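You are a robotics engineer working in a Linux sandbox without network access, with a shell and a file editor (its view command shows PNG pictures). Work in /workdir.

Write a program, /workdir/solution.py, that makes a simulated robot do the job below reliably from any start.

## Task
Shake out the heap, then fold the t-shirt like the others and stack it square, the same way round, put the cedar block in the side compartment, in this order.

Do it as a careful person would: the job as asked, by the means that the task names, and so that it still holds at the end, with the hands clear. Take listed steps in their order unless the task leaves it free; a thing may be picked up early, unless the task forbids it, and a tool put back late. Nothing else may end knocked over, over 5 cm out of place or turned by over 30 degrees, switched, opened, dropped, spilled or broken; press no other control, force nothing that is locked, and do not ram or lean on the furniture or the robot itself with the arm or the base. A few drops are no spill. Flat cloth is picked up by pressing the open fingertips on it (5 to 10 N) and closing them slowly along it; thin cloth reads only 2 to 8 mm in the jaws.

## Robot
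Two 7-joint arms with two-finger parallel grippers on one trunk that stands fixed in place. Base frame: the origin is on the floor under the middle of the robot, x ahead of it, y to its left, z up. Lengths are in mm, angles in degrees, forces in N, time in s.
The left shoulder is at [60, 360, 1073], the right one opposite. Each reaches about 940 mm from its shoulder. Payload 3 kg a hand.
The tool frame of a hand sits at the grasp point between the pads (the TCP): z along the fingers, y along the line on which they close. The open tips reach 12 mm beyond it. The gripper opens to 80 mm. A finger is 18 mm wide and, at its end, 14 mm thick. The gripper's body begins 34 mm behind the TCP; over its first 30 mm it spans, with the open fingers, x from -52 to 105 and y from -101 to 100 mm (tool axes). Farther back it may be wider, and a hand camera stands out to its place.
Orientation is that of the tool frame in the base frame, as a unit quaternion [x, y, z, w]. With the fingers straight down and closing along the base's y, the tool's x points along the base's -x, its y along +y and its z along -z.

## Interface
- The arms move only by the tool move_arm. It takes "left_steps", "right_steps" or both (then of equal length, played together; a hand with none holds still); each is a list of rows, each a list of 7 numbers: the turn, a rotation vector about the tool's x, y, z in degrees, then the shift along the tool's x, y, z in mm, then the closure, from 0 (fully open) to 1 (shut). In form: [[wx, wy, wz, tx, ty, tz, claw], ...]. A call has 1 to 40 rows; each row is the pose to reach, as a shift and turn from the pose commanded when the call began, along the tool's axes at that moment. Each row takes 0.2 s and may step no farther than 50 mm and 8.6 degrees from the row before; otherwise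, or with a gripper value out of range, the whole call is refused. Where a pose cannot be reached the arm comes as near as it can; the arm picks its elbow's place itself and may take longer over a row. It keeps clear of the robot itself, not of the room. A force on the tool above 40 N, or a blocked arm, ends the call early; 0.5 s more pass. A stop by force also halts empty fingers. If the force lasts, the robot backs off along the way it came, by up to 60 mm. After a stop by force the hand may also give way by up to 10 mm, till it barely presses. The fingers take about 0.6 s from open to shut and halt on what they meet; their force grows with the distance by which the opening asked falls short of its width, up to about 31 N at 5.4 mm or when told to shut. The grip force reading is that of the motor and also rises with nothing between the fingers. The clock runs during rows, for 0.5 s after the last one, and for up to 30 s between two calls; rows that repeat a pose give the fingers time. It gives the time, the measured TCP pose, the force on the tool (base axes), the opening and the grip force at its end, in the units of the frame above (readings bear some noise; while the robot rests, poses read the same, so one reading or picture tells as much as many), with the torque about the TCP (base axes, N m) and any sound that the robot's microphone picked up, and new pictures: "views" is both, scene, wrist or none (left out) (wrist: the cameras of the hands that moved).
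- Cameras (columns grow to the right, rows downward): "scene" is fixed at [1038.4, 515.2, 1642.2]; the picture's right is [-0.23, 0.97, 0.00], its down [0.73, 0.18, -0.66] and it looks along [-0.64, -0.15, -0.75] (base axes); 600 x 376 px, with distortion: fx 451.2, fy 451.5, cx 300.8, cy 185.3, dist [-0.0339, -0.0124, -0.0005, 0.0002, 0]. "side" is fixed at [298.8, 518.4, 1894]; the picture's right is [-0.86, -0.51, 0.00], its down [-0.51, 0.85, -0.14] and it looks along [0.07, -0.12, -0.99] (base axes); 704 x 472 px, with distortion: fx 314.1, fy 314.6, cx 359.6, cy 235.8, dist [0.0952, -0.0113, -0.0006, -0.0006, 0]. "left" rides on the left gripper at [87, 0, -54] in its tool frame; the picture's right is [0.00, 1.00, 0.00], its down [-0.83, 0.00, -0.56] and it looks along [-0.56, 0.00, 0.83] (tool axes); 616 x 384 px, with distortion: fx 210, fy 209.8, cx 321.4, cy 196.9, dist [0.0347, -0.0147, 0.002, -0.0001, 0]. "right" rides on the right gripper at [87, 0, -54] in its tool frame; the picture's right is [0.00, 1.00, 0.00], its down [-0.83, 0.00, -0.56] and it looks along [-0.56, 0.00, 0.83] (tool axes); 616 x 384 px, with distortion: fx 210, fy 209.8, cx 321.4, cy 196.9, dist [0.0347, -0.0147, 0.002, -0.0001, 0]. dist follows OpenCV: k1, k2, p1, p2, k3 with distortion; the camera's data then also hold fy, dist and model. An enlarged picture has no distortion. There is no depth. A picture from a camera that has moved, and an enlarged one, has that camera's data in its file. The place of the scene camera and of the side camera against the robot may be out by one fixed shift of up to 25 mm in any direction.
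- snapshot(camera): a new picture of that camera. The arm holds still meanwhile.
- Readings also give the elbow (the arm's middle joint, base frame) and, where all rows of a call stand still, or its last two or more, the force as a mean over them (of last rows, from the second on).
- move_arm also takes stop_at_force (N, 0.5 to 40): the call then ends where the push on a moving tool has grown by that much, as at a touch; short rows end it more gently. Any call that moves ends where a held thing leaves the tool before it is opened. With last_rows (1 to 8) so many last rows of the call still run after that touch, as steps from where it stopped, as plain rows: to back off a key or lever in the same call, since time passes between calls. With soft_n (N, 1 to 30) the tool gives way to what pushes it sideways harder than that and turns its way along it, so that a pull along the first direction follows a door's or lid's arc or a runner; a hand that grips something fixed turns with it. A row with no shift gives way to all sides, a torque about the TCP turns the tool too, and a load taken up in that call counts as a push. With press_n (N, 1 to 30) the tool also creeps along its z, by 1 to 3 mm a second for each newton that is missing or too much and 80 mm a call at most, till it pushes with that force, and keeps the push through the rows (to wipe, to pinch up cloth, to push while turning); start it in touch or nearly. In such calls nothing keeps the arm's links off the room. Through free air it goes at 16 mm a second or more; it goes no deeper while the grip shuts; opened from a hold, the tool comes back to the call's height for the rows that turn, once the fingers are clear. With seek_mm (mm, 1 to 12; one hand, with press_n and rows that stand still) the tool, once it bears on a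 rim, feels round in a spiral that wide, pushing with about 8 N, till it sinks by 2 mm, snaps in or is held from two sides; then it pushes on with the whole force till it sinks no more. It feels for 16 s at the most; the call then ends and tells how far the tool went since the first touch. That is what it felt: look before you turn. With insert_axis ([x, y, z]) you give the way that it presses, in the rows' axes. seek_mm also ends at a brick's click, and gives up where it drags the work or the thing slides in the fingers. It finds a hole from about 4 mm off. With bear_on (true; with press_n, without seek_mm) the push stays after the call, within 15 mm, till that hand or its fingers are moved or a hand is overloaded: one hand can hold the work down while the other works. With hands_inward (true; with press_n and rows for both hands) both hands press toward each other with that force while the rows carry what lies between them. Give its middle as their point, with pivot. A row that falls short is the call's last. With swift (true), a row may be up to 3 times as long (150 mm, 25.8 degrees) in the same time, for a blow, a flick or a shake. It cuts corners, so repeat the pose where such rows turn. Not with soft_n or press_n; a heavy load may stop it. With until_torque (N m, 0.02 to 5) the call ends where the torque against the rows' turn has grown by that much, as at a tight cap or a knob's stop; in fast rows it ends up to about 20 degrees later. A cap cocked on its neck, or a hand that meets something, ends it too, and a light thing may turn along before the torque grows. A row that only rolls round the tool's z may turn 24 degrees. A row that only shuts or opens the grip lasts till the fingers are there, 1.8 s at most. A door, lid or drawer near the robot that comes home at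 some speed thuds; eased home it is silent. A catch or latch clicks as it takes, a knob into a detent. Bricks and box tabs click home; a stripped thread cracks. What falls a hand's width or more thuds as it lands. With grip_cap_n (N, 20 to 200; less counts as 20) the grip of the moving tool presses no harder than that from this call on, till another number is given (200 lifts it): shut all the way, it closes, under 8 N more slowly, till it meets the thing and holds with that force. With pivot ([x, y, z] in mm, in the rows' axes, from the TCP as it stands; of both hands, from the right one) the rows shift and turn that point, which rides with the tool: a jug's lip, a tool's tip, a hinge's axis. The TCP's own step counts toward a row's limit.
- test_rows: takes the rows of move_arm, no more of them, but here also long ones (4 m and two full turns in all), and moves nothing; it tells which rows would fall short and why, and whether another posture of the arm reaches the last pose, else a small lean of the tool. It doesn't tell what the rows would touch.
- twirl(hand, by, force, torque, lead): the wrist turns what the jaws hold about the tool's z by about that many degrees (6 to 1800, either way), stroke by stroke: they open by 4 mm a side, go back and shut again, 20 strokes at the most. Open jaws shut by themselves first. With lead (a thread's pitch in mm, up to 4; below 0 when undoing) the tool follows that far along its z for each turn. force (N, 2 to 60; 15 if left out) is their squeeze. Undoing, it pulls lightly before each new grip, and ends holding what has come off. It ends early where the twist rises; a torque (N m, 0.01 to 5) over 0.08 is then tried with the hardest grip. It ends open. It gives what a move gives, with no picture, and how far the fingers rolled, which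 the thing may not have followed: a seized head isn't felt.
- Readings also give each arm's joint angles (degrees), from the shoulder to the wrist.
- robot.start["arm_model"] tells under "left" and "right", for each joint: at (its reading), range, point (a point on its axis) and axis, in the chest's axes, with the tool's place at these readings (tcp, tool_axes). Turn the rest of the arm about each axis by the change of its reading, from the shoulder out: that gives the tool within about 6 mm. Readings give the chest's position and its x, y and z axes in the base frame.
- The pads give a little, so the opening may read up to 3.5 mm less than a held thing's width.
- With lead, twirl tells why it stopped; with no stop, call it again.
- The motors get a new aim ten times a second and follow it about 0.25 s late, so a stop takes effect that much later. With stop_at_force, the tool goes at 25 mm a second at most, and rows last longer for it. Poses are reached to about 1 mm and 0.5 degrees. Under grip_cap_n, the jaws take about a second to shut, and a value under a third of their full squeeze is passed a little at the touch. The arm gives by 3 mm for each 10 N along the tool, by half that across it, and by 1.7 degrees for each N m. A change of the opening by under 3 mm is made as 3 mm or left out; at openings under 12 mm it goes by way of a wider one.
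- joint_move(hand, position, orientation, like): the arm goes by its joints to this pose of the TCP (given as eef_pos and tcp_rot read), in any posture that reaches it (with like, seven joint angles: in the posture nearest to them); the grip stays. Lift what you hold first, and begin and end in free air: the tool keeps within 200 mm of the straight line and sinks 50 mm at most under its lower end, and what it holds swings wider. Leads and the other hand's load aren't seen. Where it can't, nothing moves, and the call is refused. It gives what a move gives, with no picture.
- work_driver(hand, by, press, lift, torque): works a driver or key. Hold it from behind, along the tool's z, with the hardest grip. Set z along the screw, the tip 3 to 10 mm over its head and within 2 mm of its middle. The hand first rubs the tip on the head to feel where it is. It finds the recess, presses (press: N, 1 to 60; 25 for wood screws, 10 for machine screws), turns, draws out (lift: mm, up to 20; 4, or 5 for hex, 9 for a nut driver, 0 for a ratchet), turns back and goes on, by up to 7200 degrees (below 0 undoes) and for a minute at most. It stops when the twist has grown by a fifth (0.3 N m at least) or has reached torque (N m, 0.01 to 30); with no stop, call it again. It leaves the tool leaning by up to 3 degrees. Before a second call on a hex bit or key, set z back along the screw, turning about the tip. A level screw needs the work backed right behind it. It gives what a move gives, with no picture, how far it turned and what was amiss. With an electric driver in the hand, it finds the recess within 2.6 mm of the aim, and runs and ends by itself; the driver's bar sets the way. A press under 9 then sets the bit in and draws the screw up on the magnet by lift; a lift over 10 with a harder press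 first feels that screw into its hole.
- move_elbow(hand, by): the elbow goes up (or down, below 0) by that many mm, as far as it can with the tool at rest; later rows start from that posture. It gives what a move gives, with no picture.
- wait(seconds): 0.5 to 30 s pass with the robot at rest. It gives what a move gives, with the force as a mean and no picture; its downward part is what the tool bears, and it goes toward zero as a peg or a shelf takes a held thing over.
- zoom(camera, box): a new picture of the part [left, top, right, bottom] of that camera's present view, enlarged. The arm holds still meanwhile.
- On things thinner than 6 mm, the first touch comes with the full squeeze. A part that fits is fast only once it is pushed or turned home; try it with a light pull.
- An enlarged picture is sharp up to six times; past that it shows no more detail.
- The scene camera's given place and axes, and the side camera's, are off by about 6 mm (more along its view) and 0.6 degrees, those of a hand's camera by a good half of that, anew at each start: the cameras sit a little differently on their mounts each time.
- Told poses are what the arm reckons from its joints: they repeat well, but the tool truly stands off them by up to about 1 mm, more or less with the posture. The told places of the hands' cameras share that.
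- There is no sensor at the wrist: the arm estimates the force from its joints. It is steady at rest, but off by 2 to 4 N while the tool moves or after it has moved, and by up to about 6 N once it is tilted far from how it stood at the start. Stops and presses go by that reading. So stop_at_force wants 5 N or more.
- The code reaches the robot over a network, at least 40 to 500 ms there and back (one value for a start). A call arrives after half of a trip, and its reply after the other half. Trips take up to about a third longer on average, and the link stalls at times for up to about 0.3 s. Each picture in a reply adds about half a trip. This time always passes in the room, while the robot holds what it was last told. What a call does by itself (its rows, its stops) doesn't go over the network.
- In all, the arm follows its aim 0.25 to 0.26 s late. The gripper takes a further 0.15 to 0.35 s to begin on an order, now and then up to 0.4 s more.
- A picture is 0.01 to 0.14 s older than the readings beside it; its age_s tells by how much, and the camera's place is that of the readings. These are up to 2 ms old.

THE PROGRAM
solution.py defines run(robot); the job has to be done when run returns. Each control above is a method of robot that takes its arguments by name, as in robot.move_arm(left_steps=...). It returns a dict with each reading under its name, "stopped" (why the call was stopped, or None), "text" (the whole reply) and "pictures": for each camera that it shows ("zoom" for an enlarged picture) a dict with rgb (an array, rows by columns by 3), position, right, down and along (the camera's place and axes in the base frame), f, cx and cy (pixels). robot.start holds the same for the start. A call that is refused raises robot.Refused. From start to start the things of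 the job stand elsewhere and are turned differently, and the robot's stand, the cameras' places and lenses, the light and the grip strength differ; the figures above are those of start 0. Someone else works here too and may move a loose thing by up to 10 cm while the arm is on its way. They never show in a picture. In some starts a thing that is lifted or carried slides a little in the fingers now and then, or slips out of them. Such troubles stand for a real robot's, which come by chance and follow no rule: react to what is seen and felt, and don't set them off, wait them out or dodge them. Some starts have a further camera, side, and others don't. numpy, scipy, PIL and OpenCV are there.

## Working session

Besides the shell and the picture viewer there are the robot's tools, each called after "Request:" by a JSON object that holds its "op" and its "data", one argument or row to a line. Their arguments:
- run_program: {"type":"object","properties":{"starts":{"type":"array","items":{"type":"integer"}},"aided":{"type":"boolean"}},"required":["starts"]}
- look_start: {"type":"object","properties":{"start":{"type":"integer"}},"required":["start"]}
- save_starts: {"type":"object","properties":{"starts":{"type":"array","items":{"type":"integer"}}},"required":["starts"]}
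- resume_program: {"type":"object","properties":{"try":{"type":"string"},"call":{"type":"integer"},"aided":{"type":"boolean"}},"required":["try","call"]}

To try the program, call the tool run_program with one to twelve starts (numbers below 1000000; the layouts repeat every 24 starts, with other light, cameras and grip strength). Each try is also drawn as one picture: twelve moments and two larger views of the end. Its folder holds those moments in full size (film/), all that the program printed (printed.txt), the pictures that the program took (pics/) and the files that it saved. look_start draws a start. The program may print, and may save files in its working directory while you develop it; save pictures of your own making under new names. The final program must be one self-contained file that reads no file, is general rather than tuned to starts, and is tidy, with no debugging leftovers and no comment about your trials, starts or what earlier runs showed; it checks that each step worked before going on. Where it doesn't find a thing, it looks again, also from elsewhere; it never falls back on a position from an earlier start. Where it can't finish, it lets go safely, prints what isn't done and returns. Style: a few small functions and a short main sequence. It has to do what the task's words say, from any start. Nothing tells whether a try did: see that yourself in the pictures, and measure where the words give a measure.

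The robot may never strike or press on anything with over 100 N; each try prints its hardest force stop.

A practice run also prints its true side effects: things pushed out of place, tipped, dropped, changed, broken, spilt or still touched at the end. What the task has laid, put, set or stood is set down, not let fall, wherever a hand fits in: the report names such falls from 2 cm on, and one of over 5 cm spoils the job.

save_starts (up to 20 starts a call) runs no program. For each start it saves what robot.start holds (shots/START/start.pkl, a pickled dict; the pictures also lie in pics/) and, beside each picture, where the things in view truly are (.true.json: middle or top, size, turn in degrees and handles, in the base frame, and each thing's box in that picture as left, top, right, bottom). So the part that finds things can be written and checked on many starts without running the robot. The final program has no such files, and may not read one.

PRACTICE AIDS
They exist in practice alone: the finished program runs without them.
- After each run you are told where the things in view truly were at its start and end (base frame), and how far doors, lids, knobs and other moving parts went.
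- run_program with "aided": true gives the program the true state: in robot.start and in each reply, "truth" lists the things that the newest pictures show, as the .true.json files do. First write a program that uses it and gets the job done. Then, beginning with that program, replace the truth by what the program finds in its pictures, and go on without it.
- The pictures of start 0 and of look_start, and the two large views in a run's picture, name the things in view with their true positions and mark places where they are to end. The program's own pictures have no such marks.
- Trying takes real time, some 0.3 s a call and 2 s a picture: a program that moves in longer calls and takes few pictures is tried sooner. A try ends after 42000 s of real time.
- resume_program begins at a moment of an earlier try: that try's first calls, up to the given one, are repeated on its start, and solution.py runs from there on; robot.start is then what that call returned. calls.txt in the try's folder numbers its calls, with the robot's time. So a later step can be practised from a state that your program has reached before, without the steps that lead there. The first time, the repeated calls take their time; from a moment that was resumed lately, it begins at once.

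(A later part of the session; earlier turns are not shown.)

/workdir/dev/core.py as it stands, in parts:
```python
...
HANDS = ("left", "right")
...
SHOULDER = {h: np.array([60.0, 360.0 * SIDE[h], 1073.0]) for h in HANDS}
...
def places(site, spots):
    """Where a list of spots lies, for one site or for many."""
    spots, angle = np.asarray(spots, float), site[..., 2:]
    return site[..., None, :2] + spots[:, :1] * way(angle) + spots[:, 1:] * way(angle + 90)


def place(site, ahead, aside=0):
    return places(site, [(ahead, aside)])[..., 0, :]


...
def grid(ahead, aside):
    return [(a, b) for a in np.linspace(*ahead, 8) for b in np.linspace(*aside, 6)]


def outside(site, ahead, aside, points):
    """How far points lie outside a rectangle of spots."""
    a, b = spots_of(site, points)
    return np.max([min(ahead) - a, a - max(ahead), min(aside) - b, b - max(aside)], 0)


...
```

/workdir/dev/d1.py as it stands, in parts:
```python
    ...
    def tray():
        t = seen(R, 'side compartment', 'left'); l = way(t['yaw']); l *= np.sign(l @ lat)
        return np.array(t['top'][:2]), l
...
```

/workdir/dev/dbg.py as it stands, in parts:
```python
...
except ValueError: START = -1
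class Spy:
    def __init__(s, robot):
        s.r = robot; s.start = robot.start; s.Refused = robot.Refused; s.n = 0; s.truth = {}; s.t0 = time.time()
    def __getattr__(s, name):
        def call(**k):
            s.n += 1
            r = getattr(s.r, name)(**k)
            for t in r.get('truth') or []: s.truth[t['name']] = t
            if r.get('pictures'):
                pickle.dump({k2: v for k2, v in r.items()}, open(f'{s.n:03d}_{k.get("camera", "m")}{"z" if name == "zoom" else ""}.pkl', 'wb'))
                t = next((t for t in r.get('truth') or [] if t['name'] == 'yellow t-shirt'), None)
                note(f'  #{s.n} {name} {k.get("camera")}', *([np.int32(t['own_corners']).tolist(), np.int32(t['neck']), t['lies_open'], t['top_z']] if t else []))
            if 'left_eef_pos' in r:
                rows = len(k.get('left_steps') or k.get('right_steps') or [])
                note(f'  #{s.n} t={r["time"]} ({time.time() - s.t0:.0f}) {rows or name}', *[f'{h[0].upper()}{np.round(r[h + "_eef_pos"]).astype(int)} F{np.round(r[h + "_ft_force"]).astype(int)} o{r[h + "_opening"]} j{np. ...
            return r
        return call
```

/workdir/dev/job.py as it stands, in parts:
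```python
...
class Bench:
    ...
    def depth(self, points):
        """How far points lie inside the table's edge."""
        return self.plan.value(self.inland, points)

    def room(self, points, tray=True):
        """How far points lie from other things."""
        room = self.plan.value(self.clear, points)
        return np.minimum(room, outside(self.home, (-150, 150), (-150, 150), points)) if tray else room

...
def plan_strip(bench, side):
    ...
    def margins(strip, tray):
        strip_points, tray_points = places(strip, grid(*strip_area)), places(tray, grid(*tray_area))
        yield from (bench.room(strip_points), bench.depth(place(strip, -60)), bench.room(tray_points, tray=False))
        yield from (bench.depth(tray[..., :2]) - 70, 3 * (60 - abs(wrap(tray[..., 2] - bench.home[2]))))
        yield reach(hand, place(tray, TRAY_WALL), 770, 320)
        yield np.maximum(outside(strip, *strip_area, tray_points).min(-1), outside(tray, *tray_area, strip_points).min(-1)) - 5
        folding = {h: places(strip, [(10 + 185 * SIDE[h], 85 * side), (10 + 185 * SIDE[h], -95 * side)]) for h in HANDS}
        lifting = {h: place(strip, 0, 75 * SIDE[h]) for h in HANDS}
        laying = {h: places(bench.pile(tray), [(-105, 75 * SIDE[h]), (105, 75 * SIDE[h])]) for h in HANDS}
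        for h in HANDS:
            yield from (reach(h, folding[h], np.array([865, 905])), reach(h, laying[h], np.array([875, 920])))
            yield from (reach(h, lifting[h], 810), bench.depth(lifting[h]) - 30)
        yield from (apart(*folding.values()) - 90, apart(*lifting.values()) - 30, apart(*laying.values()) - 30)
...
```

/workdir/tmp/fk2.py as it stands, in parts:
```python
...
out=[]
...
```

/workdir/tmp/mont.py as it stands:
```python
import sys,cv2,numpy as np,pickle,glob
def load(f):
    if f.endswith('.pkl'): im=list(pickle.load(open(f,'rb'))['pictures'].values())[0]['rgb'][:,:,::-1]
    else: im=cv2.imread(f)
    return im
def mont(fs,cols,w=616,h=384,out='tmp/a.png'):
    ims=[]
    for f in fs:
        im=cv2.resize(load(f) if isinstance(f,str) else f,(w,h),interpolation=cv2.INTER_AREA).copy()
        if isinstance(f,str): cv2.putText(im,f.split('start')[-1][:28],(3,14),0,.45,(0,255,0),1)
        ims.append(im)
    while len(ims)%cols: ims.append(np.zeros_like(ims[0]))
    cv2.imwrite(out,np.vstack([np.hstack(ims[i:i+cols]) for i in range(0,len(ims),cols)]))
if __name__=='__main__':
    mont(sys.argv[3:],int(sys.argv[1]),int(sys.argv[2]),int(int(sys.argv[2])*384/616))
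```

```bash
cd /workdir && sed -n 420,560p dev/job.py; cat tmp/fk2.py; cat tmp/fake.py; cat build.sh
```

```text
def fold_onto_pile(bench, points, along, pile):
    """Lift the strip by its middle and lay it on the pile, the hem half under the collar half."""
    arms = bench.arms
    poses = {h: gripping(h, above(points[h], 25), along, along - 90 * SIDE[h], twist=20) for h in HANDS}
    pinch(arms, poses)
    here, now, gap = held_line(arms)
    top = PILE_HEIGHT + FOLD_LINE
    carry(arms, [(here + 15 * way(along), 120), (here + 15 * way(along), top + 40)], now, gap, step=30)
    carry(arms, [(place(pile, 105), top + 30)] * 3, pile[2] + 90, gap, step=30)
    carry(arms, [(place(pile, 105), top + 12)] * 2 + [(place(pile, -104), PILE_HEIGHT + 27)], pile[2] + 90, gap, TRAY_HEIGHT, step=25)
    arms.let_go(HANDS)
    bench.shirt = pile[:2]


def inspect_stack(bench, pile):
    level = PILE_HEIGHT + 12
    picture, hand = bench.look(pile, 190, level)
    points = find_cloth(picture, above(pile, level), 260)
    site, length, width = oblong(points, pile[2])
    ahead, aside = spots_of(pile, points)
    plain, collar = find_collar(bench.arms.photo(hand, above(place(pile, 75), level), 110), above(place(pile, 95), level), pile[2] + np.arange(-20, 21, 4))
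    note("stack", np.round([ahead.min(), ahead.max(), aside.min(), aside.max()]), round(length), round(width), round(wrap(site[2] - pile[2])), "fill", round(len(points) * 4 / length / width, 2),
         "collar", round(plain, 3), np.ravel(spots_of(pile, collar[None, :2])), wrap(collar[2] - pile[2]))


def locate_block(bench, hand, height, yaw=None):
    """The block's site from one look at where it was."""
    near = above(bench.block, BLOCK[2])
    bench.arms.go(hand, viewing(hand, near, height, yaw))
    plan = Plan(bench.arms.photo(hand, near, 0.5 * height), near, 0.6 * height, 1.5)
    score, site = find_block(plan, bench.depth(plan.xy) > 0, range(0, 180, 3))
    note("block", round(score, 2), site)
    if score < 0.3:
        raise Failure("the block is not where it was")
    return site


def block_poses(hand, block, goal, floor):
    """Poses that take the block by its ends and set it down, leaning alike: away from the right of the goal site."""
    for tilt in (-18, 18):
        with suppress(Failure):
            yaw = goal[2] + 90 * np.sign(tilt)
            end = gripping(hand, above(goal, floor + 17), goal[2], yaw, 0, [tilt])
            start = gripping(hand, above(block, 19), block[2], end[3], 0, [tilt])
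            if abs(wrap(end[3] - yaw)) < 1:
                return shifted(start, claw=OPEN), shifted(end, claw=SHUT)
    raise Failure("the block is out of reach")


def move_block(bench, hand, goal, floor):
    """Carry the block to a site. Two looks from opposite sides cancel the camera's error."""
    arms = bench.arms
    yaw = block_poses(hand, bench.block, goal, floor)[0][3]
    opposite = min(yaw - 180, yaw + 180, key=lambda y: abs(feasible_yaw(hand, bench.block, y) - y))
    first, second = (locate_block(bench, hand, 210, y) for y in (opposite, yaw))
    if norm(first[:2] - second[:2]) > 20:
        raise Failure("the block has moved")
    bench.block = second + np.array([*(first - second)[:2], wrap(first[2] - second[2], 180)]) / 2
    start, end = block_poses(hand, bench.block, goal, floor)
    arms.move({hand: [shifted(start, (0, 0, 70)), shifted(start, (0, 0, 20))]})
    if arms.move({hand: [start]}, stop_at_force=7):
        raise Failure("a finger came down on the block")
    arms.grip([hand], SHUT)
    if abs(arms.opening(hand) - BLOCK[0]) > 5:
        raise Failure("the block is not between the fingers")
    arms.move({hand: [shifted(start, (0, 0, 42), SHUT), shifted(end, (0, 0, 44 - floor)), shifted(end, (0, 0, 28))]})
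    arms.move({hand: [end]}, stop_at_force=6)
    if arms[hand][2] > end[2] + 9:
        raise Failure("the block met something on its way down")


def block_route(bench):
    """The hand, goal and floor height for the block's next move: into the compartment, or else nearer to it."""
    goals = sorted((np.array([*place(bench.tray, COMPARTMENT + 3, aside), bench.tray[2] + 90]) for aside in (-60, 60)),
                   key=lambda site: norm(site[:2]))
    for hand in sorted(HANDS, key=lambda h: radius(h, goals[0])):
        with suppress(Failure):
            block_poses(hand, bench.block, goals[0], TRAY_FLOOR)
            return hand, goals[0], TRAY_FLOOR
    _, goal = best_sites(lambda site: [bench.room(site[..., :2]) - 60, bench.depth(site[..., :2]) - 50,
                                       *(reach(h, site[..., :2], 760) for h in HANDS)])
    hand = nearest_hand(bench.block)
    return hand, np.array([*goal[:2], azimuth(hand, goal) + 90]), 0


def stow_block(bench):
    arms = bench.arms
    for _ in range(8):
        hand, goal, floor = block_route(bench)
        bench.withdraw(OTHER[hand])
        before = bench.block
        try:
            bench.block = locate_block(bench, hand, 320)
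        except Failure:
            bench.pictures = []
            bench.survey(bench.rest)
            bench.block = bench.likeliest_block()
            continue
        if outside(bench.tray, (COMPARTMENT - 18, COMPARTMENT + 18), (-115, 115), bench.block[None, :2])[0] < 0:
            return
        if norm(bench.block[:2] - before[:2]) < 30:
            try:
                move_block(bench, hand, goal, floor)
            except Failure as failure:
                note("FAIL", failure)
            if arms.claw[hand] == SHUT:
                bench.block = np.array([*arms[hand][:2], arms[hand][3] + 90])
            arms.grip([hand], OPEN)
            arms.move({hand: [shifted(arms[hand], (0, 0, 130))]})
    raise Failure("the block would not go into the side compartment")


PINCH_LINE, STRIP_WIDTH, FOLD_LINE = 86, 172, 218


def run(robot):
    robot = Spy(robot)  # dev
    try:
        bench = Bench(Arms(robot))
        strip, tray = fold_sides(bench, *shake_out(bench))
        points, along = inspect_strip(bench, strip)
        pile = find_pile(slide_tray(bench, tray, 20), bench.tray)
        fold_onto_pile(bench, points, along, pile)
        inspect_stack(bench, pile)
        slide_tray(bench, bench.home, 15)
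        stow_block(bench)
        for hand in HANDS:
            bench.withdraw(hand)
    except Exception:
        note(traceback.format_exc())
import sys,os; sys.path[:0]=['/workdir','/workdir/tmp']
os.chdir('/workdir/tmp/w')
from fake import *
import glob,traceback,time
import solution as S
from solution import *
def pic(n,k): return list(pickle.load(open(sorted(glob.glob(f'/workdir/runs/012_start{n}/{k:03d}_*.pkl'))[0],'rb'))['pictures'].values())[0]
class F(Fake):
    def __init__(s,n):
        st=pickle.load(open(f'/workdir/shots/{n%24}/start.pkl','rb')); Fake.__init__(s,st,None); s.q=[pic(n,k) for k in(2,3,2,3,5,3,7,8,9)]; s.worst=[0,999,0,0]; s.big=False
    def nxt(s): return s.q.pop(0) if len(s.q)>1 else s.q[0]
    def snapshot(s,camera): return dict(pictures={camera:s.nxt()})
    def zoom(s,camera,box): return dict(pictures={'zoom':s.nxt()})
    def move_arm(s,**k):
        r=Fake.move_arm(s,**k); r['stopped']=None
        if s.big:
            for h in HANDS:
                if s.st[h+'_opening']<5: s.st[h+'_opening']=r[h+'_opening']=70
        if len(s.q)==1:
          A=s.arms; old=A.reply; A.reply=r
          s.worst=[max(s.worst[0],*[span(h,A[h]) for h in HANDS]),min(s.worst[1],norm(A['left'][:3]-A['right'][:3])),min(s.worst[2],*[r[h+'_joint angles'][6] for h in HANDS]),max(s.worst[3],*[r[h+'_joint angles'][6] for h in HANDS])]; A.reply=old
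        return r
out=[]
S.note=lambda *a: out.append(' '.join(str(x) for x in a))
real={k:getattr(S,k) for k in('find_tray','find_pile','carry')}
from o1 import frame
for n in map(int,sys.argv[1:]):
    out.clear(); t0=time.time()
    for k,v in real.items(): setattr(S,k,v)
    R=F(n); R.arms=arms=Arms(R); b=Bench(arms); st={}; t1=time.time()-t0
    k,o,a,ax=frame(n)
    def note(*x):
        if x[0]=='site':
            s=x[1].reshape(-1,3); out.append('  '+' '.join(str(np.int32([*((q[:2]-o)@ax.T)[::-1],wrap(q[2]-a)])) for q in s)+f' {x[2].min()} {x[2].clip(-99,99)}')
    S.note=note
    def rect(site,a,b): return places(site,np.stack(np.meshgrid(np.arange(*a,2.),np.arange(*b,2.)),-1).reshape(-1,2))
    def take_edge(bench,hand,near,outward,lane=200):
        bench.look(near,200,8,hand); p=near+way(outward)*25; o_=azimuth(hand,p); pinch(arms,{hand:gripping(hand,above(p,24),o_+90,o_)})
    S.take_edge=take_edge
    def carry(arms,stops,across,gap,*a,**k):
        if 'stop_at_force' in k: gap={520:475,460:385}.get(gap,gap-25)
        real['carry'](arms,stops,across,gap,*a,**k)
    S.carry=carry
    def flat(p,near):
        m,ac,g=held_line(arms); st['shirt']=np.array([*near[:2],st['across']]); return .8,st['shirt']
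    ld=S.lay_down if not hasattr(S,'ld0') else S.ld0; S.ld0=ld
    def lay(arms,site,side,*a): st['across']=site[2]+90*side; ld(arms,site,side,*a)
    S.lay_down=lay; S.find_flat_shirt=flat; S.find_collar=lambda p,near,ang,*a:(.05,np.array([*near[:2],np.mean(ang)]))
    S.find_cloth=lambda p,c,s: rect(st['strip'],(-190,215),(-86,86)) if 'strip' in st else rect(st['shirt'],(-200,200),(-150,150)) if 'shirt' in st else rect(np.array([*b.shirt,0]),(-105,105),(-105,105))
    S.find_tray=lambda p,near,ang: near; S.find_pile=lambda p,t: b.pile(t); S.locate_block=lambda b,h,H,yaw=None:(arms.go(h,viewing(h,above(b.block,22),H,yaw)),b.block)[1]
    try:
        strip,tray=fold_sides(b,*shake_out(b)); st['strip']=strip
        pts,al=inspect_strip(b,strip); slide_tray(b,tray,20); fold_onto_pile(b,pts,al,b.pile(tray)); slide_tray(b,b.home,15); R.big=True; r=block_route(b); stow_block(b)
    except Exception: out.append(traceback.format_exc()[-700:]); r=[0,0,0]
    print(n,k,'sim',round(R.t),'cpu',round(t1),round(time.time()-t0),'worst',np.int32(R.worst),r[0],r[2]); print('\n'.join(x for x in out if x[0] in ' T' or 'Error' in x or 'Failure' in x))
import numpy as np,pickle,sys,os
from scipy.spatial.transform import Rotation as Rot
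class Fake:
    class Refused(Exception): pass
    def __init__(s,start,pics):
        s.start=start; s.st=dict(start); s.pics=pics; s.t=0
    def move_arm(s,**k):
        for h in('left','right'):
            rows=k.get(h+'_steps')
            if not rows: continue
            assert len(rows)<=40
            m=3 if k.get('swift') else 1
            P=np.vstack([np.zeros(7),rows]); Q=Rot.from_rotvec(P[:,:3],degrees=True)
            assert np.linalg.norm(np.diff(P[:,3:6],axis=0),axis=1).max()<=50*m,'step'
            assert np.degrees((Q[:-1].inv()*Q[1:]).magnitude()).max()<=8.6*m,'turn'
            R=Rot.from_quat(s.st[h+'_tcp_rot']); p=np.array(s.st[h+'_eef_pos'])+R.apply(P[-1,3:6])
            sg=1 if h=='left' else -1
            # follow the roll of the last joint
            az=lambda p:np.degrees(np.arctan2(p[1]-360*sg,p[0]-60))
            dq=(Q[:-1].inv()*Q[1:]).as_rotvec(degrees=True)[:,2].sum()
            j=list(s.st[h+'_joint angles']); j[6]+=sg*(-dq-(az(p)-az(s.st[h+'_eef_pos']))); s.st[h+'_joint angles']=j
            s.st[h+'_eef_pos']=p.tolist(); s.st[h+'_tcp_rot']=(R*Q[-1]).as_quat().tolist(); n=len(rows)
            s.st[h+'_opening']=max(80*(1-P[-1,6]),3)
        s.t+=n*.2+.7; s.st['time']=round(s.t,1); s.st['text']=''; s.st['pictures']={}
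        return dict(s.st)
    def snapshot(s,camera): return dict(pictures={camera:s.pics['pictures']['left']},truth=s.pics['truth'])
    def zoom(s,camera,box): return dict(pictures={'zoom':s.pics['pictures']['left']},truth=s.pics['truth'])
    def joint_move(s,hand,position,orientation,like):
        s.st[hand+'_eef_pos']=position; s.st[hand+'_tcp_rot']=orientation; s.st[hand+'_joint angles']=list(like); s.t+=2; s.st['time']=s.t; s.st['text']=''; s.st['pictures']={}
        return dict(s.st)
cd /workdir; cat dev/core.py dev/see.py dev/dbg.py dev/job.py $1 > solution.py
```

```bash
cd /workdir && ls runs/012_start96/ runs/012_start97 && cat runs/012_start96/log.txt | cut -c1-250 | head -40; cat dev/e6.py; cat tmp/o1.py
```

```text
runs/012_start96/:
002_left.pkl
003_right.pkl
005_left.pkl
007_left.pkl
008_right.pkl
009_leftz.pkl
calls.txt
film
film.png
log.txt
pics
printed.txt
solution.py

runs/012_start97:
002_left.pkl
003_right.pkl
005_left.pkl
007_left.pkl
008_right.pkl
009_leftz.pkl
calls.txt
film
film.png
log.txt
pics
printed.txt
solution.py
  #1 t=2.8 (8) 6 L[ 657  427 1167] F[-1  1  0] o79.9 j[-11  27   7  64  -3 113   1] R[ 657 -427 1165] F[-1  1  0] o79.9 j[  5  28 -17  64   6 113  -4] 
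  #2 snapshot left [[751.0, 103.0, 781.0], [817.0, 93.0, 781.0], [859.0, 88.0, 785.0], [668.0, 107.0, 781.0]] [857.0, 41.0, 781.0] 0.24 853.0
  #3 snapshot right [[751.0, 103.0, 781.0], [817.0, 93.0, 781.0], [859.0, 88.0, 785.0], [668.0, 107.0, 781.0]] [857.0, 41.0, 781.0] 0.24 853.0
  #4 t=5.5 (18) 4 L[ 599   43 1172] F[-1  0  1] o79.9 j[ 15  26  22  67  -8 104   5] 
  #5 snapshot left [[751.0, 103.0, 781.0], [817.0, 93.0, 781.0], [859.0, 88.0, 785.0], [668.0, 107.0, 781.0]] [857.0, 41.0, 781.0] 0.24 853.0
  #6 t=8.7 (28) 10 L[ 132  902 1168] F[-1  0  2] o79.9 j[-47  19 -44  82  10 108  -8] R[ 633   20 1204] F[ 0  0 -1] o79.9 j[35 23 -2 69  0 84  0] 
  #7 snapshot left [[751.0, 103.0, 781.0], [817.0, 93.0, 781.0], [859.0, 88.0, 785.0], [668.0, 107.0, 781.0]] [857.0, 41.0, 781.0] 0.24 853.0
  #8 snapshot right [[751.0, 103.0, 781.0], [817.0, 93.0, 781.0], [859.0, 88.0, 785.0], [668.0, 107.0, 781.0]] [857.0, 41.0, 781.0] 0.24 853.0
  #9 zoom left [[751.0, 103.0, 781.0], [817.0, 93.0, 781.0], [859.0, 88.0, 785.0], [668.0, 107.0, 781.0]] [857.0, 41.0, 781.0] 0.24 853.0
  #10 t=11.2 (38) 5 R[ 616 -426 1091] F[-1  0  0] o79.9 j[  8  18 -18  90   5  97  -4] 
  #11 t=14.7 (47) joint_move L[199 787 891] F[0 2 1] o79.9 j[-43   2 -28 149 -23  28   1] 
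  #12 t=16.2 (51) 4 L[198 787 801] F[ 0 -1  0] o36.3 j[-49  18 -22 148 -22  12   2] 
  #13 t=17.6 (55) 1 L[198 787 801] F[-1  1  0] o7.8 j[-50  18 -21 148 -20  12   1] 
  #14 t=20.7 (68) 12 L[346 536 801] F[-8 10 15] o8.0 j[ -9   7 -26 163 -51  11  33] 
  #15 t=21.9 (71) 1 L[346 531 797] F[-1  0  1] o23.9 j[ -8   8 -27 163 -55  10  35] stopped in row 1 (left hand): the force on the tool passed its limit at 42 N (the readings are from after the stop); the commanded pose is now the measured one
Traceback (most recent call last):
  File "solution.py", line 364, in run
    try: main(arms, R)
         ~~~~^^^^^^^^^
  File "solution.py", line 399, in main
    c, l = drag(comp, lat, block + u * 330 - left_of(u) * 60, l1)
           ~~~~^^^^^^^^^^^^^^^^^^^^^^^^^^^^^^^^^^^^^^^^^^^^^^^^^^
  File "solution.py", line 393, in drag
    arms.move({'left': [shifted(q1, claw=0.7)]}); arms.move({'left': [shifted(q1, (0, 0, 90), 0.7)]})
    ~~~~~~~~~^^^^^^^^^^^^^^^^^^^^^^^^^^^^^^^^^^^
  File "solution.py", line 214, in move
    raise Failure(f"a move fell short ({stopped or 'out of reach'})")
<run_path>.Failure: a move fell short (stopped in row 1 (left hand): the force on the tool passed its limit at 42 N (the readings are from after the stop); the commanded pose is now the measured one)

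def pile_pose(R):
    return np.array([613., 597]), way(13)
PARK = pose((560, -330, 1050), 0)
def make_packet(arms, R, face_up=True):
    t = above((620, 180), 10)
    plan = Plan(photo(arms, 'left', ring(t, 250)), t, (600, 600)); mask = largest(is_yellow(plan.rgb))
    c, w, l, a = box(plan, mask); a = wrap(a, 180); d = way(a); print('strip', c, w, l, a)
    s = ((plan.xy[mask] - c) @ d).max(); p = c + d * (s - 228); e0, e1 = ends(plan, mask, p, left_of(d)); print('width', e1 - e0)
    pts = {'left': p + left_of(d) * (e1 - 12), 'right': p + left_of(d) * (e0 + 12)}
    spots = {h: gripping(h, above(pts[h], 19), d, arms[h][3], camera_to=left_of(d) * SIDE[h], lean_to=-15 * left_of(d) * SIDE[h])[1] for h in HANDS}
    for h in HANDS: print(spots[h], np.array(posture(h, spots[h]))); arms.jump(h, shifted(spots[h], (0, 0, 110)))
    pinch(arms, spots, 8)
    gap = norm(pts['left'] - pts['right']); m = (pts['left'] + pts['right']) / 2; print('gap', gap)
    q = {h: arms[h] for h in HANDS}
    def at(*stops): arms.move({h: [shifted(q[h], (*(d * x), z)) for x, z in stops] for h in HANDS}, step=30)
    at((20, 120), (60, 250))
    R.snapshot(camera='scene')
    at((130, 235), (130, 235), (-90, 8))
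    release(arms, HANDS, -10 * d)
    arms.move({'right': [PARK]}, step=100)
    plan, mask = look(arms, 'left', m + d * 20, 170, 15)
    R.snapshot(camera='scene')
    return plan, mask, d
def transfer(arms, R, plan, mask, d):
    c, w, l, a = box(plan, mask); print('packet', c, w, l, a)
    p = c + d * (ends(plan, mask, c, d)[0] + 8)
    q = gripping('left', above(p, 17), d, -90)[1]; q[4:6] += d * 9; q[6] = 0.4
    arms.jump('left', shifted(q, (0, 0, 110)))
    pinch(arms, {'left': q}, 8)
    pile, e = pile_pose(R)
    yaw = arms['left'][3]; y2 = yaw + wrap(heading(e) - heading(d))
    arms.move({'left': [pose(above(p + d * 50, 130), yaw, (0, 0), 1), pose(above(p + d * 190, 300), yaw, (0, 0), 1)]}, step=35)
    R.snapshot(camera='scene'); R.snapshot(camera='side')
    arms.move({'left': [reaching('left', above(pile + e * 115, 300), y2)] * 3}, step=35)
    R.snapshot(camera='scene')
    arms.move({'left': [reaching('left', above(pile + e * 100, 260), y2), pose(above(pile - e * 102, 46 + 22), y2, e * 30, 1)]}, step=25)
    release(arms, ['left'], -e * 15)
    look(arms, 'left', pile, 190, 60); R.snapshot(camera='scene')
def main(arms, R):
    transfer(arms, R, *make_packet(arms, R))
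import sys; sys.path[:0]=['dev','tmp']
exec(open("/workdir/dev/core.py").read())
import pickle,glob,json
#
from mont import mont
# table frame per class: origin, angle of v axis
LS={'A':([1,19,6],(360,-340),(-360,-340)),'B':([8,13,21],(60,-340),(-660,-340)),'C':([5,9,17,18],(310,-490),(-410,-490)),'D':([14],(360,-440),(-360,-440)),
'E':([4,7,10,16,22],(410,-490),(-310,-490)),'F':([2,23],(360,-540),(-360,-540)),'G':([11,12],(660,-440),(-60,-440)),'H':([15,20],(460,-440),(-260,-440)),'I':([0,3],(301,-155),(-161,-706))}
def frame(n):
    for k,(ns,L,R) in LS.items():
        if n%24 in ns:
            L=np.array(L[::-1],float);R=np.array(R[::-1],float)
            a=90-heading(L-R)   # heading of v in the base frame
            ax=np.array([way(a),way(a+90)])
            o=SHOULDER['left'][:2]-L@ax
            return k,o,a,ax
if __name__=='__main__':
    ims=[]
    for n in (1,8,5,2,0,11):
        s=pickle.load(open(f'shots/{n}/start.pkl','rb')); k,o,a,ax=frame(n)
        c=above(o+np.array([250,50])@ax,0)
        out=None
        for cam in ('side','scene'):
            p=Plan(s['pictures'][cam],c,(1800,900),3,a+90)
            if out is None: out=p.rgb*p.seen[...,None]; seen=p.seen
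            else: out[~seen&p.seen]=p.rgb[~seen&p.seen]
        out=np.ascontiguousarray(out[...,::-1].astype(np.uint8))
        for h,col in(('left',(255,255,0)),('right',(0,255,0))):
            for r in(865,915): cv2.circle(out,tuple(int(x) for x in p.cells(SHOULDER[h][:2])),int(r/3),col,1)
        cv2.putText(out,f'{k} {n}',(5,20),0,.6,(255,255,255),2)
        ims.append(out)
    mont(ims,2,601,301)
    for n in range(24):
        T=truth(n); k,o,a,ax=frame(n); f=lambda p:np.round(((np.array(p[:2])-o)@ax.T)[::-1]).astype(int)
        print(n,k,round(a),'comp',f(T['side compartment']['top']),round(wrap(T['side compartment']['yaw']+90-a)),'block',f(T['cedar block']['centre']),round(wrap(T['cedar block']['yaw']-a,180)),'heap',f(T['yellow t-shirt']['centre']),*([ 'nap',f(T['checked napkin']['centre'])] if 'checked napkin' in T else []))
```

```bash
cd /workdir && python - <<'E'
import re
s=open('tmp/fk2.py').read()
s=s.replace("for k in(2,3,2,3,5,3,7,8,9)]","for k in(2,3,2,3,7,8,5,8,9)]")
s=s.replace("""            s=x[1].reshape(-1,3); out.append(""","""            s=x[1].reshape(-1,3); SITES.append(s); out.append(""")
s=s.replace("out=[]\n","out=[]; SITES=[]; IMS=[]\n")
s=s.replace("out.clear();","out.clear(); SITES.clear();")
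s+='''
    im=np.zeros(b.bare.shape+(3,),np.uint8); im[b.top]=(70,90,110); im[b.clear<0]=(200,200,200); im=cv2.resize(im,None,fx=2,fy=2,interpolation=0)
    px=lambda p:np.int32((np.array(p)[...,:2]-b.plan.xy[0,0])/2)
    def box(site,a,bb,col): cv2.polylines(im,[px(places(site,[(a[0],bb[0]),(a[1],bb[0]),(a[1]+25,0),(a[1],bb[1]),(a[0],bb[1])]))],True,col,2)
    box(b.home,(-150,150),(-150,150),(0,0,255))
    for h in HANDS: cv2.circle(im,px(SHOULDER[h]),8,(255,255,255),-1); cv2.circle(im,px(SHOULDER[h]),405,(120,120,120),1)
    for i,s in enumerate(SITES):
        if len(s)==2: box(s[0],(-190,215),(-86,86),(0,255,255)); box(s[1],(-150,150),(-150,150),(255,0,255))
        elif i==4: box(s[0],(50,350),(-205,200),(0,160,0))
        else: cv2.arrowedLine(im,px(s[0]),px(place(s[0],200)),[(255,255,0),(255,128,0),(0,128,255),(0,128,255),0,0,0][i],2)
    im=np.ascontiguousarray(im[::-1,::-1].swapaxes(0,1))[:,100:1100]; cv2.putText(im,f'{n} {k}',(10,40),0,1.3,(255,255,255),2); IMS.append(cv2.resize(im,None,fx=.5,fy=.5,interpolation=3))
while len(IMS)%3: IMS.append(IMS[0]*0)
cv2.imwrite('/workdir/tmp/a.png',np.vstack([np.hstack(IMS[i:i+3]) for i in range(0,len(IMS),3)]))
'''
open('tmp/fk2.py','w').write(s)
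s=open('dev/job.py').read()
s=s.replace("""        yield from (bench.room(strip_points), bench.depth(place(strip, -60)), bench.room(tray_points, tray=False))
""","""        yield from (bench.room(strip_points), bench.depth(place(strip, -60)))
        for share in (0, 0.25, 0.5, 0.75):
            on_its_way = tray_points + share * (places(bench.home, grid(*tray_area)) - tray_points)
            yield np.minimum(bench.room(on_its_way, tray=False), outside(strip, *strip_area, on_its_way) - 5)
""")
s=s.replace("""        yield np.maximum(outside(strip, *strip_area, tray_points).min(-1), outside(tray, *tray_area, strip_points).min(-1)) - 5
""","""        yield outside(tray, *tray_area, strip_points) - 5
""")
open('dev/job.py','w').write(s)
E
sh build.sh; time python tmp/fk2.py 96 97 98 99 101 102 104 107 110 111 112 118 2>&1 | cut -c1-200
```

```text
96 I sim 208 cpu 12 16 worst [ 699  144 -143   62] left 5
  [-520   22   71] -2 [59 99 -2  8 -2 87 99]
  [-313  119 -113] 57 [60 72 99 75 57 82 99 99]
  [225 225 -60] 60 [99 66 85 61 99 60 99]
  [ 35 317 126] 63 [99 78 99 63 99 99 99]
  [-54 352 119] -4 [99 24 37 -3 31 99 99 -4 -4]
  [-297   62  -20] [  96  205 -152] -15 [  5   8  -9 -15   3  72  99  -8  37  80  65  24  99  56  99 -12  39  15  99  99  59]
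97 A sim 195 cpu 10 15 worst [ 700  144 -140   88] left 5
  [-328  144  -98] 67 [99 99 97 67 85 75 99]
  [287 121 -61] 61 [99 99 93 61 80 99 91 99]
  [226 124 -38] 111 [99 99 99 99 99 99 99]
  [ 34 283 131] 89 [97 99 99 89 99 99 99]
  [ 16 397 145] 27 [47 99 99 27 64 99 99 99 37]
  [ 94 269  32] [ 423  109 -108] 32 [32 99 44 61 78 95 43 89 89 43 45 43 99 99 99 33 51 99 99 99 75]
98 F sim 200 cpu 11 16 worst [ 709  144 -145   70] left 5
  [-628  111   82] 54 [99 99 99 54 71 99 99]
  [235  96 -68] 20 [28 91 99 20 86 99 99 99]
  [138  58  -3] 65 [86 79 99 65 99 99 99]
  [207 256 176] 43 [99 64 99 43 99 47 99]
  [127 316 176] 6 [46 21 99  6 66 99 37 99 37]
  [-19  48  15] [292  48 -87] -9 [-8 43  6 -9  9  4 11 99 99 14  0 88 99 44 99 -1 99 86 62 99 99]
99 I sim 209 cpu 11 16 worst [ 699  144 -146   67] left 5
  [-199   77  -98] 18 [99 19 26 18 21 34 99]
  [-276  120 -111] 62 [65 81 99 83 62 97 99 99]
  [253 237 -61] 46 [99 55 60 46 99 67 99]
  [ 55 342 120] 49 [99 61 90 49 99 99 99]
  [ 10 360 125] -15 [ 99   3  27 -10  16  99  99  -8 -15]
  [-261   64  -17] [ 136  175 -149] -20 [  0  11 -20 -17 -12  50  73   0  -5  69  99 -16  99  55  99   4  42  24  99  99  53]
101 C sim 199 cpu 11 16 worst [ 705  144 -139   62] left 5
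  [-334  136  -95] 68 [99 99 99 68 76 77 99]
  [231  84 -52] 36 [39 39 99 36 39 99 99 99]
  [160  68 -13] 83 [91 99 99 86 99 99 83]
  [ 114  245 -179] 66 [99 99 99 66 93 99 99]
  [119 361 171] 22 [36 23 99 35 45 99 69 99 22]
  [-31 106  26] [ 326   76 -117] -7 [-7 55 15 60 99 99  4 64 99 18 24 99 99 42 99  6 99 99 99 99 78]
102 A sim 197 cpu 11 16 worst [ 700  144 -136   79] left 5
  [-296  137  -95] 64 [99 99 90 64 72 75 99]
  [342 110 -54] 63 [65 99 77 63 66 99 99 99]
  [305 132 -46] 112 [99 99 99 99 99 99 99]
  [ 98 270 124] 91 [99 99 99 91 99 99 99]
  [158 404 159] 35 [99 99 99 35 67 99 99 99 41]
  [121 279  22] [ 435   99 -108] 22 [22 99 35 76 99 99 30 99 80 40 31 38 99 99 99 28 42 99 70 99 72]
104 B sim 203 cpu 11 16 worst [ 699  144 -149   90] left 5
  [-314  127  -92] 61 [99 73 99 61 75 82 99]
  [-317  134  -94] 63 [99 68 99 63 84 99 99 99]
  [196 110 -27] 81 [99 99 99 81 99 99 99]
  [121 257 178] 75 [99 99 99 75 99 99 99]
  [ 96 378 164] 28 [99 37 99 28 51 99 99 36 30]
  [-545  201   66] [ 139   98 -108] -9 [-9 99 25 99 99 99 37 99 77 99 61 38 65 99 14 26 99 99 99 34 72]
107 G sim 194 cpu 10 15 worst [ 710  144 -147   24] right 5
  [320 128 -60] 83 [99 99 99 83 87 99 85]
  [319 157 -98] 80 [99 99 99 81 99 99 80 99]
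  [193  75  -8] 86 [99 99 99 86 99 92 94]
  [ 185  215 -178] 55 [99 82 99 58 64 55 99]
  [ 230  388 -175] 52 [68 66 99 52 87 99 58 99 87]
  [143 171  72] [ 635  115 -113] 40 [44 99 52 75 77 80 50 90 99 50 63 99 78 74 99 40 99 99 99 43 91]
110 D sim 200 cpu 10 15 worst [ 715  144 -149   65] left 5
  [-640  114   87] 59 [99 99 99 59 61 95 99]
  [280 101 -55] 57 [61 87 99 59 57 99 96 99]
  [196  84 -21] 96 [99 99 99 96 99 99 99]
  [ 135  268 -179] 84 [99 99 99 84 99 99 99]
  [128 383 167] 33 [49 76 99 34 55 99 99 99 33]
  [ 55 132  17] [ 400   88 -113] 11 [17 75 18 63 99 99 19 97 99 29 50 99 99 79 99 11 99 99 32 99 79]
111 H sim 199 cpu 11 16 worst [ 699  144 -142   79] left 5
  [-335  140  -96] 65 [99 99 99 65 75 72 99]
  [296 115 -54] 69 [99 99 99 69 71 99 71 99]
  [157  80 -16] 78 [99 99 99 78 99 99 97]
  [137 249 179] 80 [99 99 99 80 99 99 99]
  [124 376 170] 31 [53 99 99 31 54 99 94 99 31]
  [ 76 103  18] [ 463  106 -116] 31 [36 46 44 65 87 99 36 99 99 41 42 99 99 50 70 31 99 97 64 99 83]
112 E sim 216 cpu 11 16 worst [ 715  144 -148   57] right 0
  [-339  133  -94] 66 [99 99 99 66 74 78 99]
  [283 103 -70] 55 [61 99 99 55 59 99 92 99]
  [183  68 -13] 86 [91 99 99 87 99 99 86]
  [ 137  223 -179] 73 [99 99 99 73 75 99 99]
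  [133 360 175] 29 [44 44 99 29 53 99 60 99 29]
  [56 93 14] [ 409   85 -117] 15 [16 37 21 85 99 99 15 24 99 25 16 99 99 46 99 17 99 84 36 99 82]
  [  59  105 -101] 58 [73 58 69 59]
  [  59  105 -101] 58 [73 58 69 59]
Traceback (most recent call last):
  File "/workdir/tmp/fk2.py", line 65, in <module>
    else: cv2.arrowedLine(im,px(s[0]),px(place(s[0],200)),[(255,255,0),(255,128,0),(0,128,255),(0,128,255),0,0,0][i],2)
                                                          ~~~~~~~~~~~~~~~~~~~~~~~~~~~~~~~~~~~~~~~~~~~~~~~~~~~~~~~^^^
IndexError: list index out of range
real	2m53.222s
user	2m51.306s
sys	0m1.745s
```

```bash
cd /workdir && sed -i 's/(0,128,255),0,0,0\]\[i\]/(0,128,255),0,0,0][min(i,6)]/' tmp/fk2.py && time python tmp/fk2.py 96 97 98 99 101 102 104 107 110 111 112 118 2>&1 | cut -c1-200 | tail -9
```

```text
118 E sim 212 cpu 11 16 worst [ 714  144 -132   57] right 0
  [-424  139  -96] 65 [99 99 99 65 76 72 99]
  [207 115 -60] 76 [99 99 99 76 77 99 78 99]
  [75 66 -9] 85 [94 99 99 85 99 99 87]
  [  33  210 -179] 67 [99 99 99 69 67 68 99]
  [ 92 359 178] 33 [50 46 99 33 69 99 52 99 40]
  [ 5 83 26] [ 396   89 -118] 18 [54 36 30 47 83 99 25 50 99 39 18 99 99 26 99 24 99 93 99 99 83]
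  [ 50 103 152] 59 [99 59 66 66]
  [ 50 103 152] 59 [99 59 66 66]
real	3m13.509s
user	3m11.409s
sys	0m1.878s
```

View /workdir/tmp/a.png

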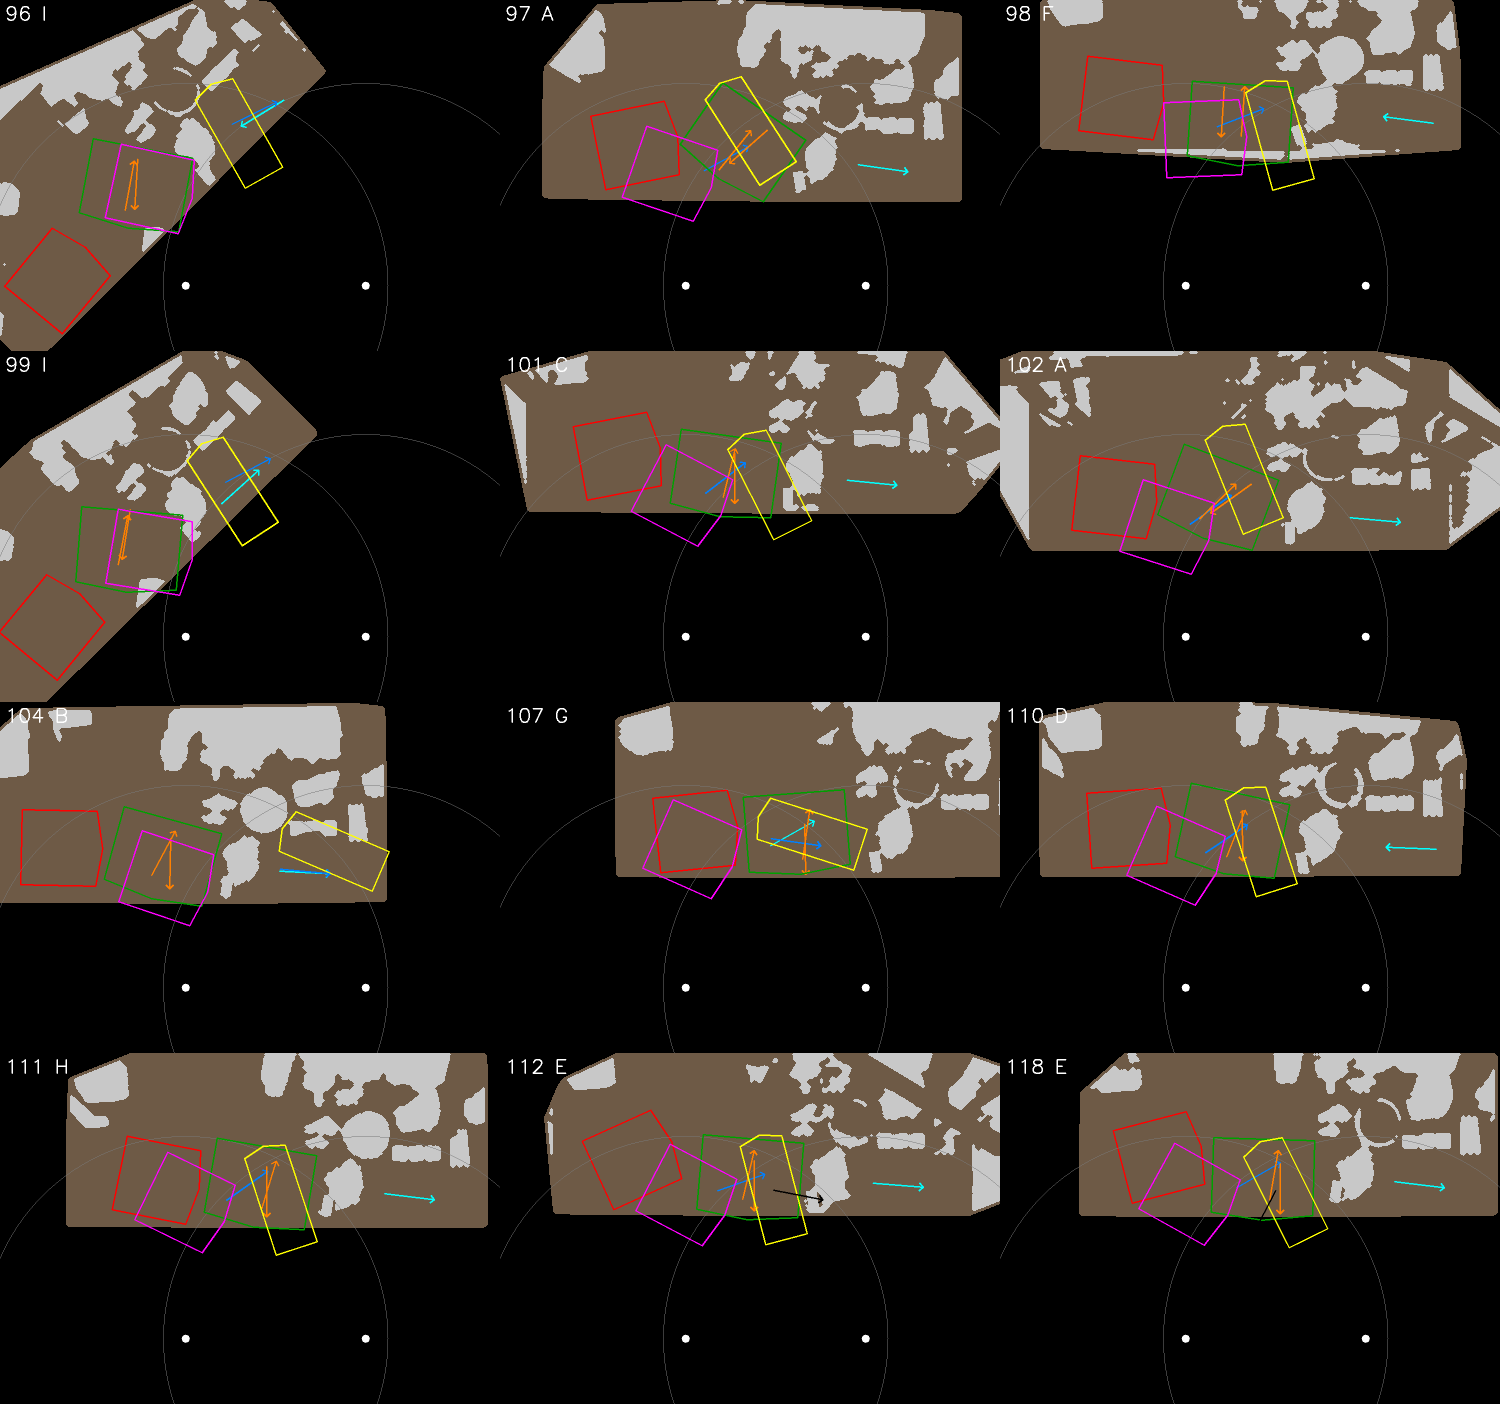

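```bash
cd /workdir && python - <<'E'
s=open('dev/dbg.py').read()
s=s.replace("""            r = getattr(s.r, name)(**k)
""","""            rows = k.get('left_steps') or k.get('right_steps') or []
            if name == 'move_arm' and FILM and len(rows) > 2 and 'press_n' not in k and any(k.get(h + '_steps', [[0]])[0][-1] == 1 for h in HANDS): k['views'] = 'scene'
            r = getattr(s.r, name)(**k)
""").replace("""                pickle.dump(""","""                if 'views' not in k: pickle.dump(""").replace("class Spy:","FILM = True\nclass Spy:")
open('dev/dbg.py','w').write(s)
s=open('dev/job.py').read()
s=s.replace("yield from (bench.depth(tray[..., :2]) - 70,","yield from (2 * (bench.depth(tray[..., :2]) - 85),")
open('dev/job.py','w').write(s)
E
sh build.sh; python tmp/fk2.py 97 | cut -c1-200; df -h /workdir | tail -1
```

```text
97 A sim 195 cpu 11 16 worst [ 701  144 -140   88] left 5
  [-328  144  -98] 67 [99 99 97 67 85 75 99]
  [287 121 -61] 61 [99 99 93 61 80 99 91 99]
  [226 124 -38] 111 [99 99 99 99 99 99 99]
  [ 34 283 131] 89 [97 99 99 89 99 99 99]
  [ 16 397 145] 27 [47 99 99 27 64 99 99 99 37]
  [ 95 268  32] [ 425  107 -108] 32 [33 99 45 61 78 94 53 90 88 46 47 43 99 99 99 32 51 99 99 99 75]
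/dev/vda        252G  2.3G   79G   3% /
```

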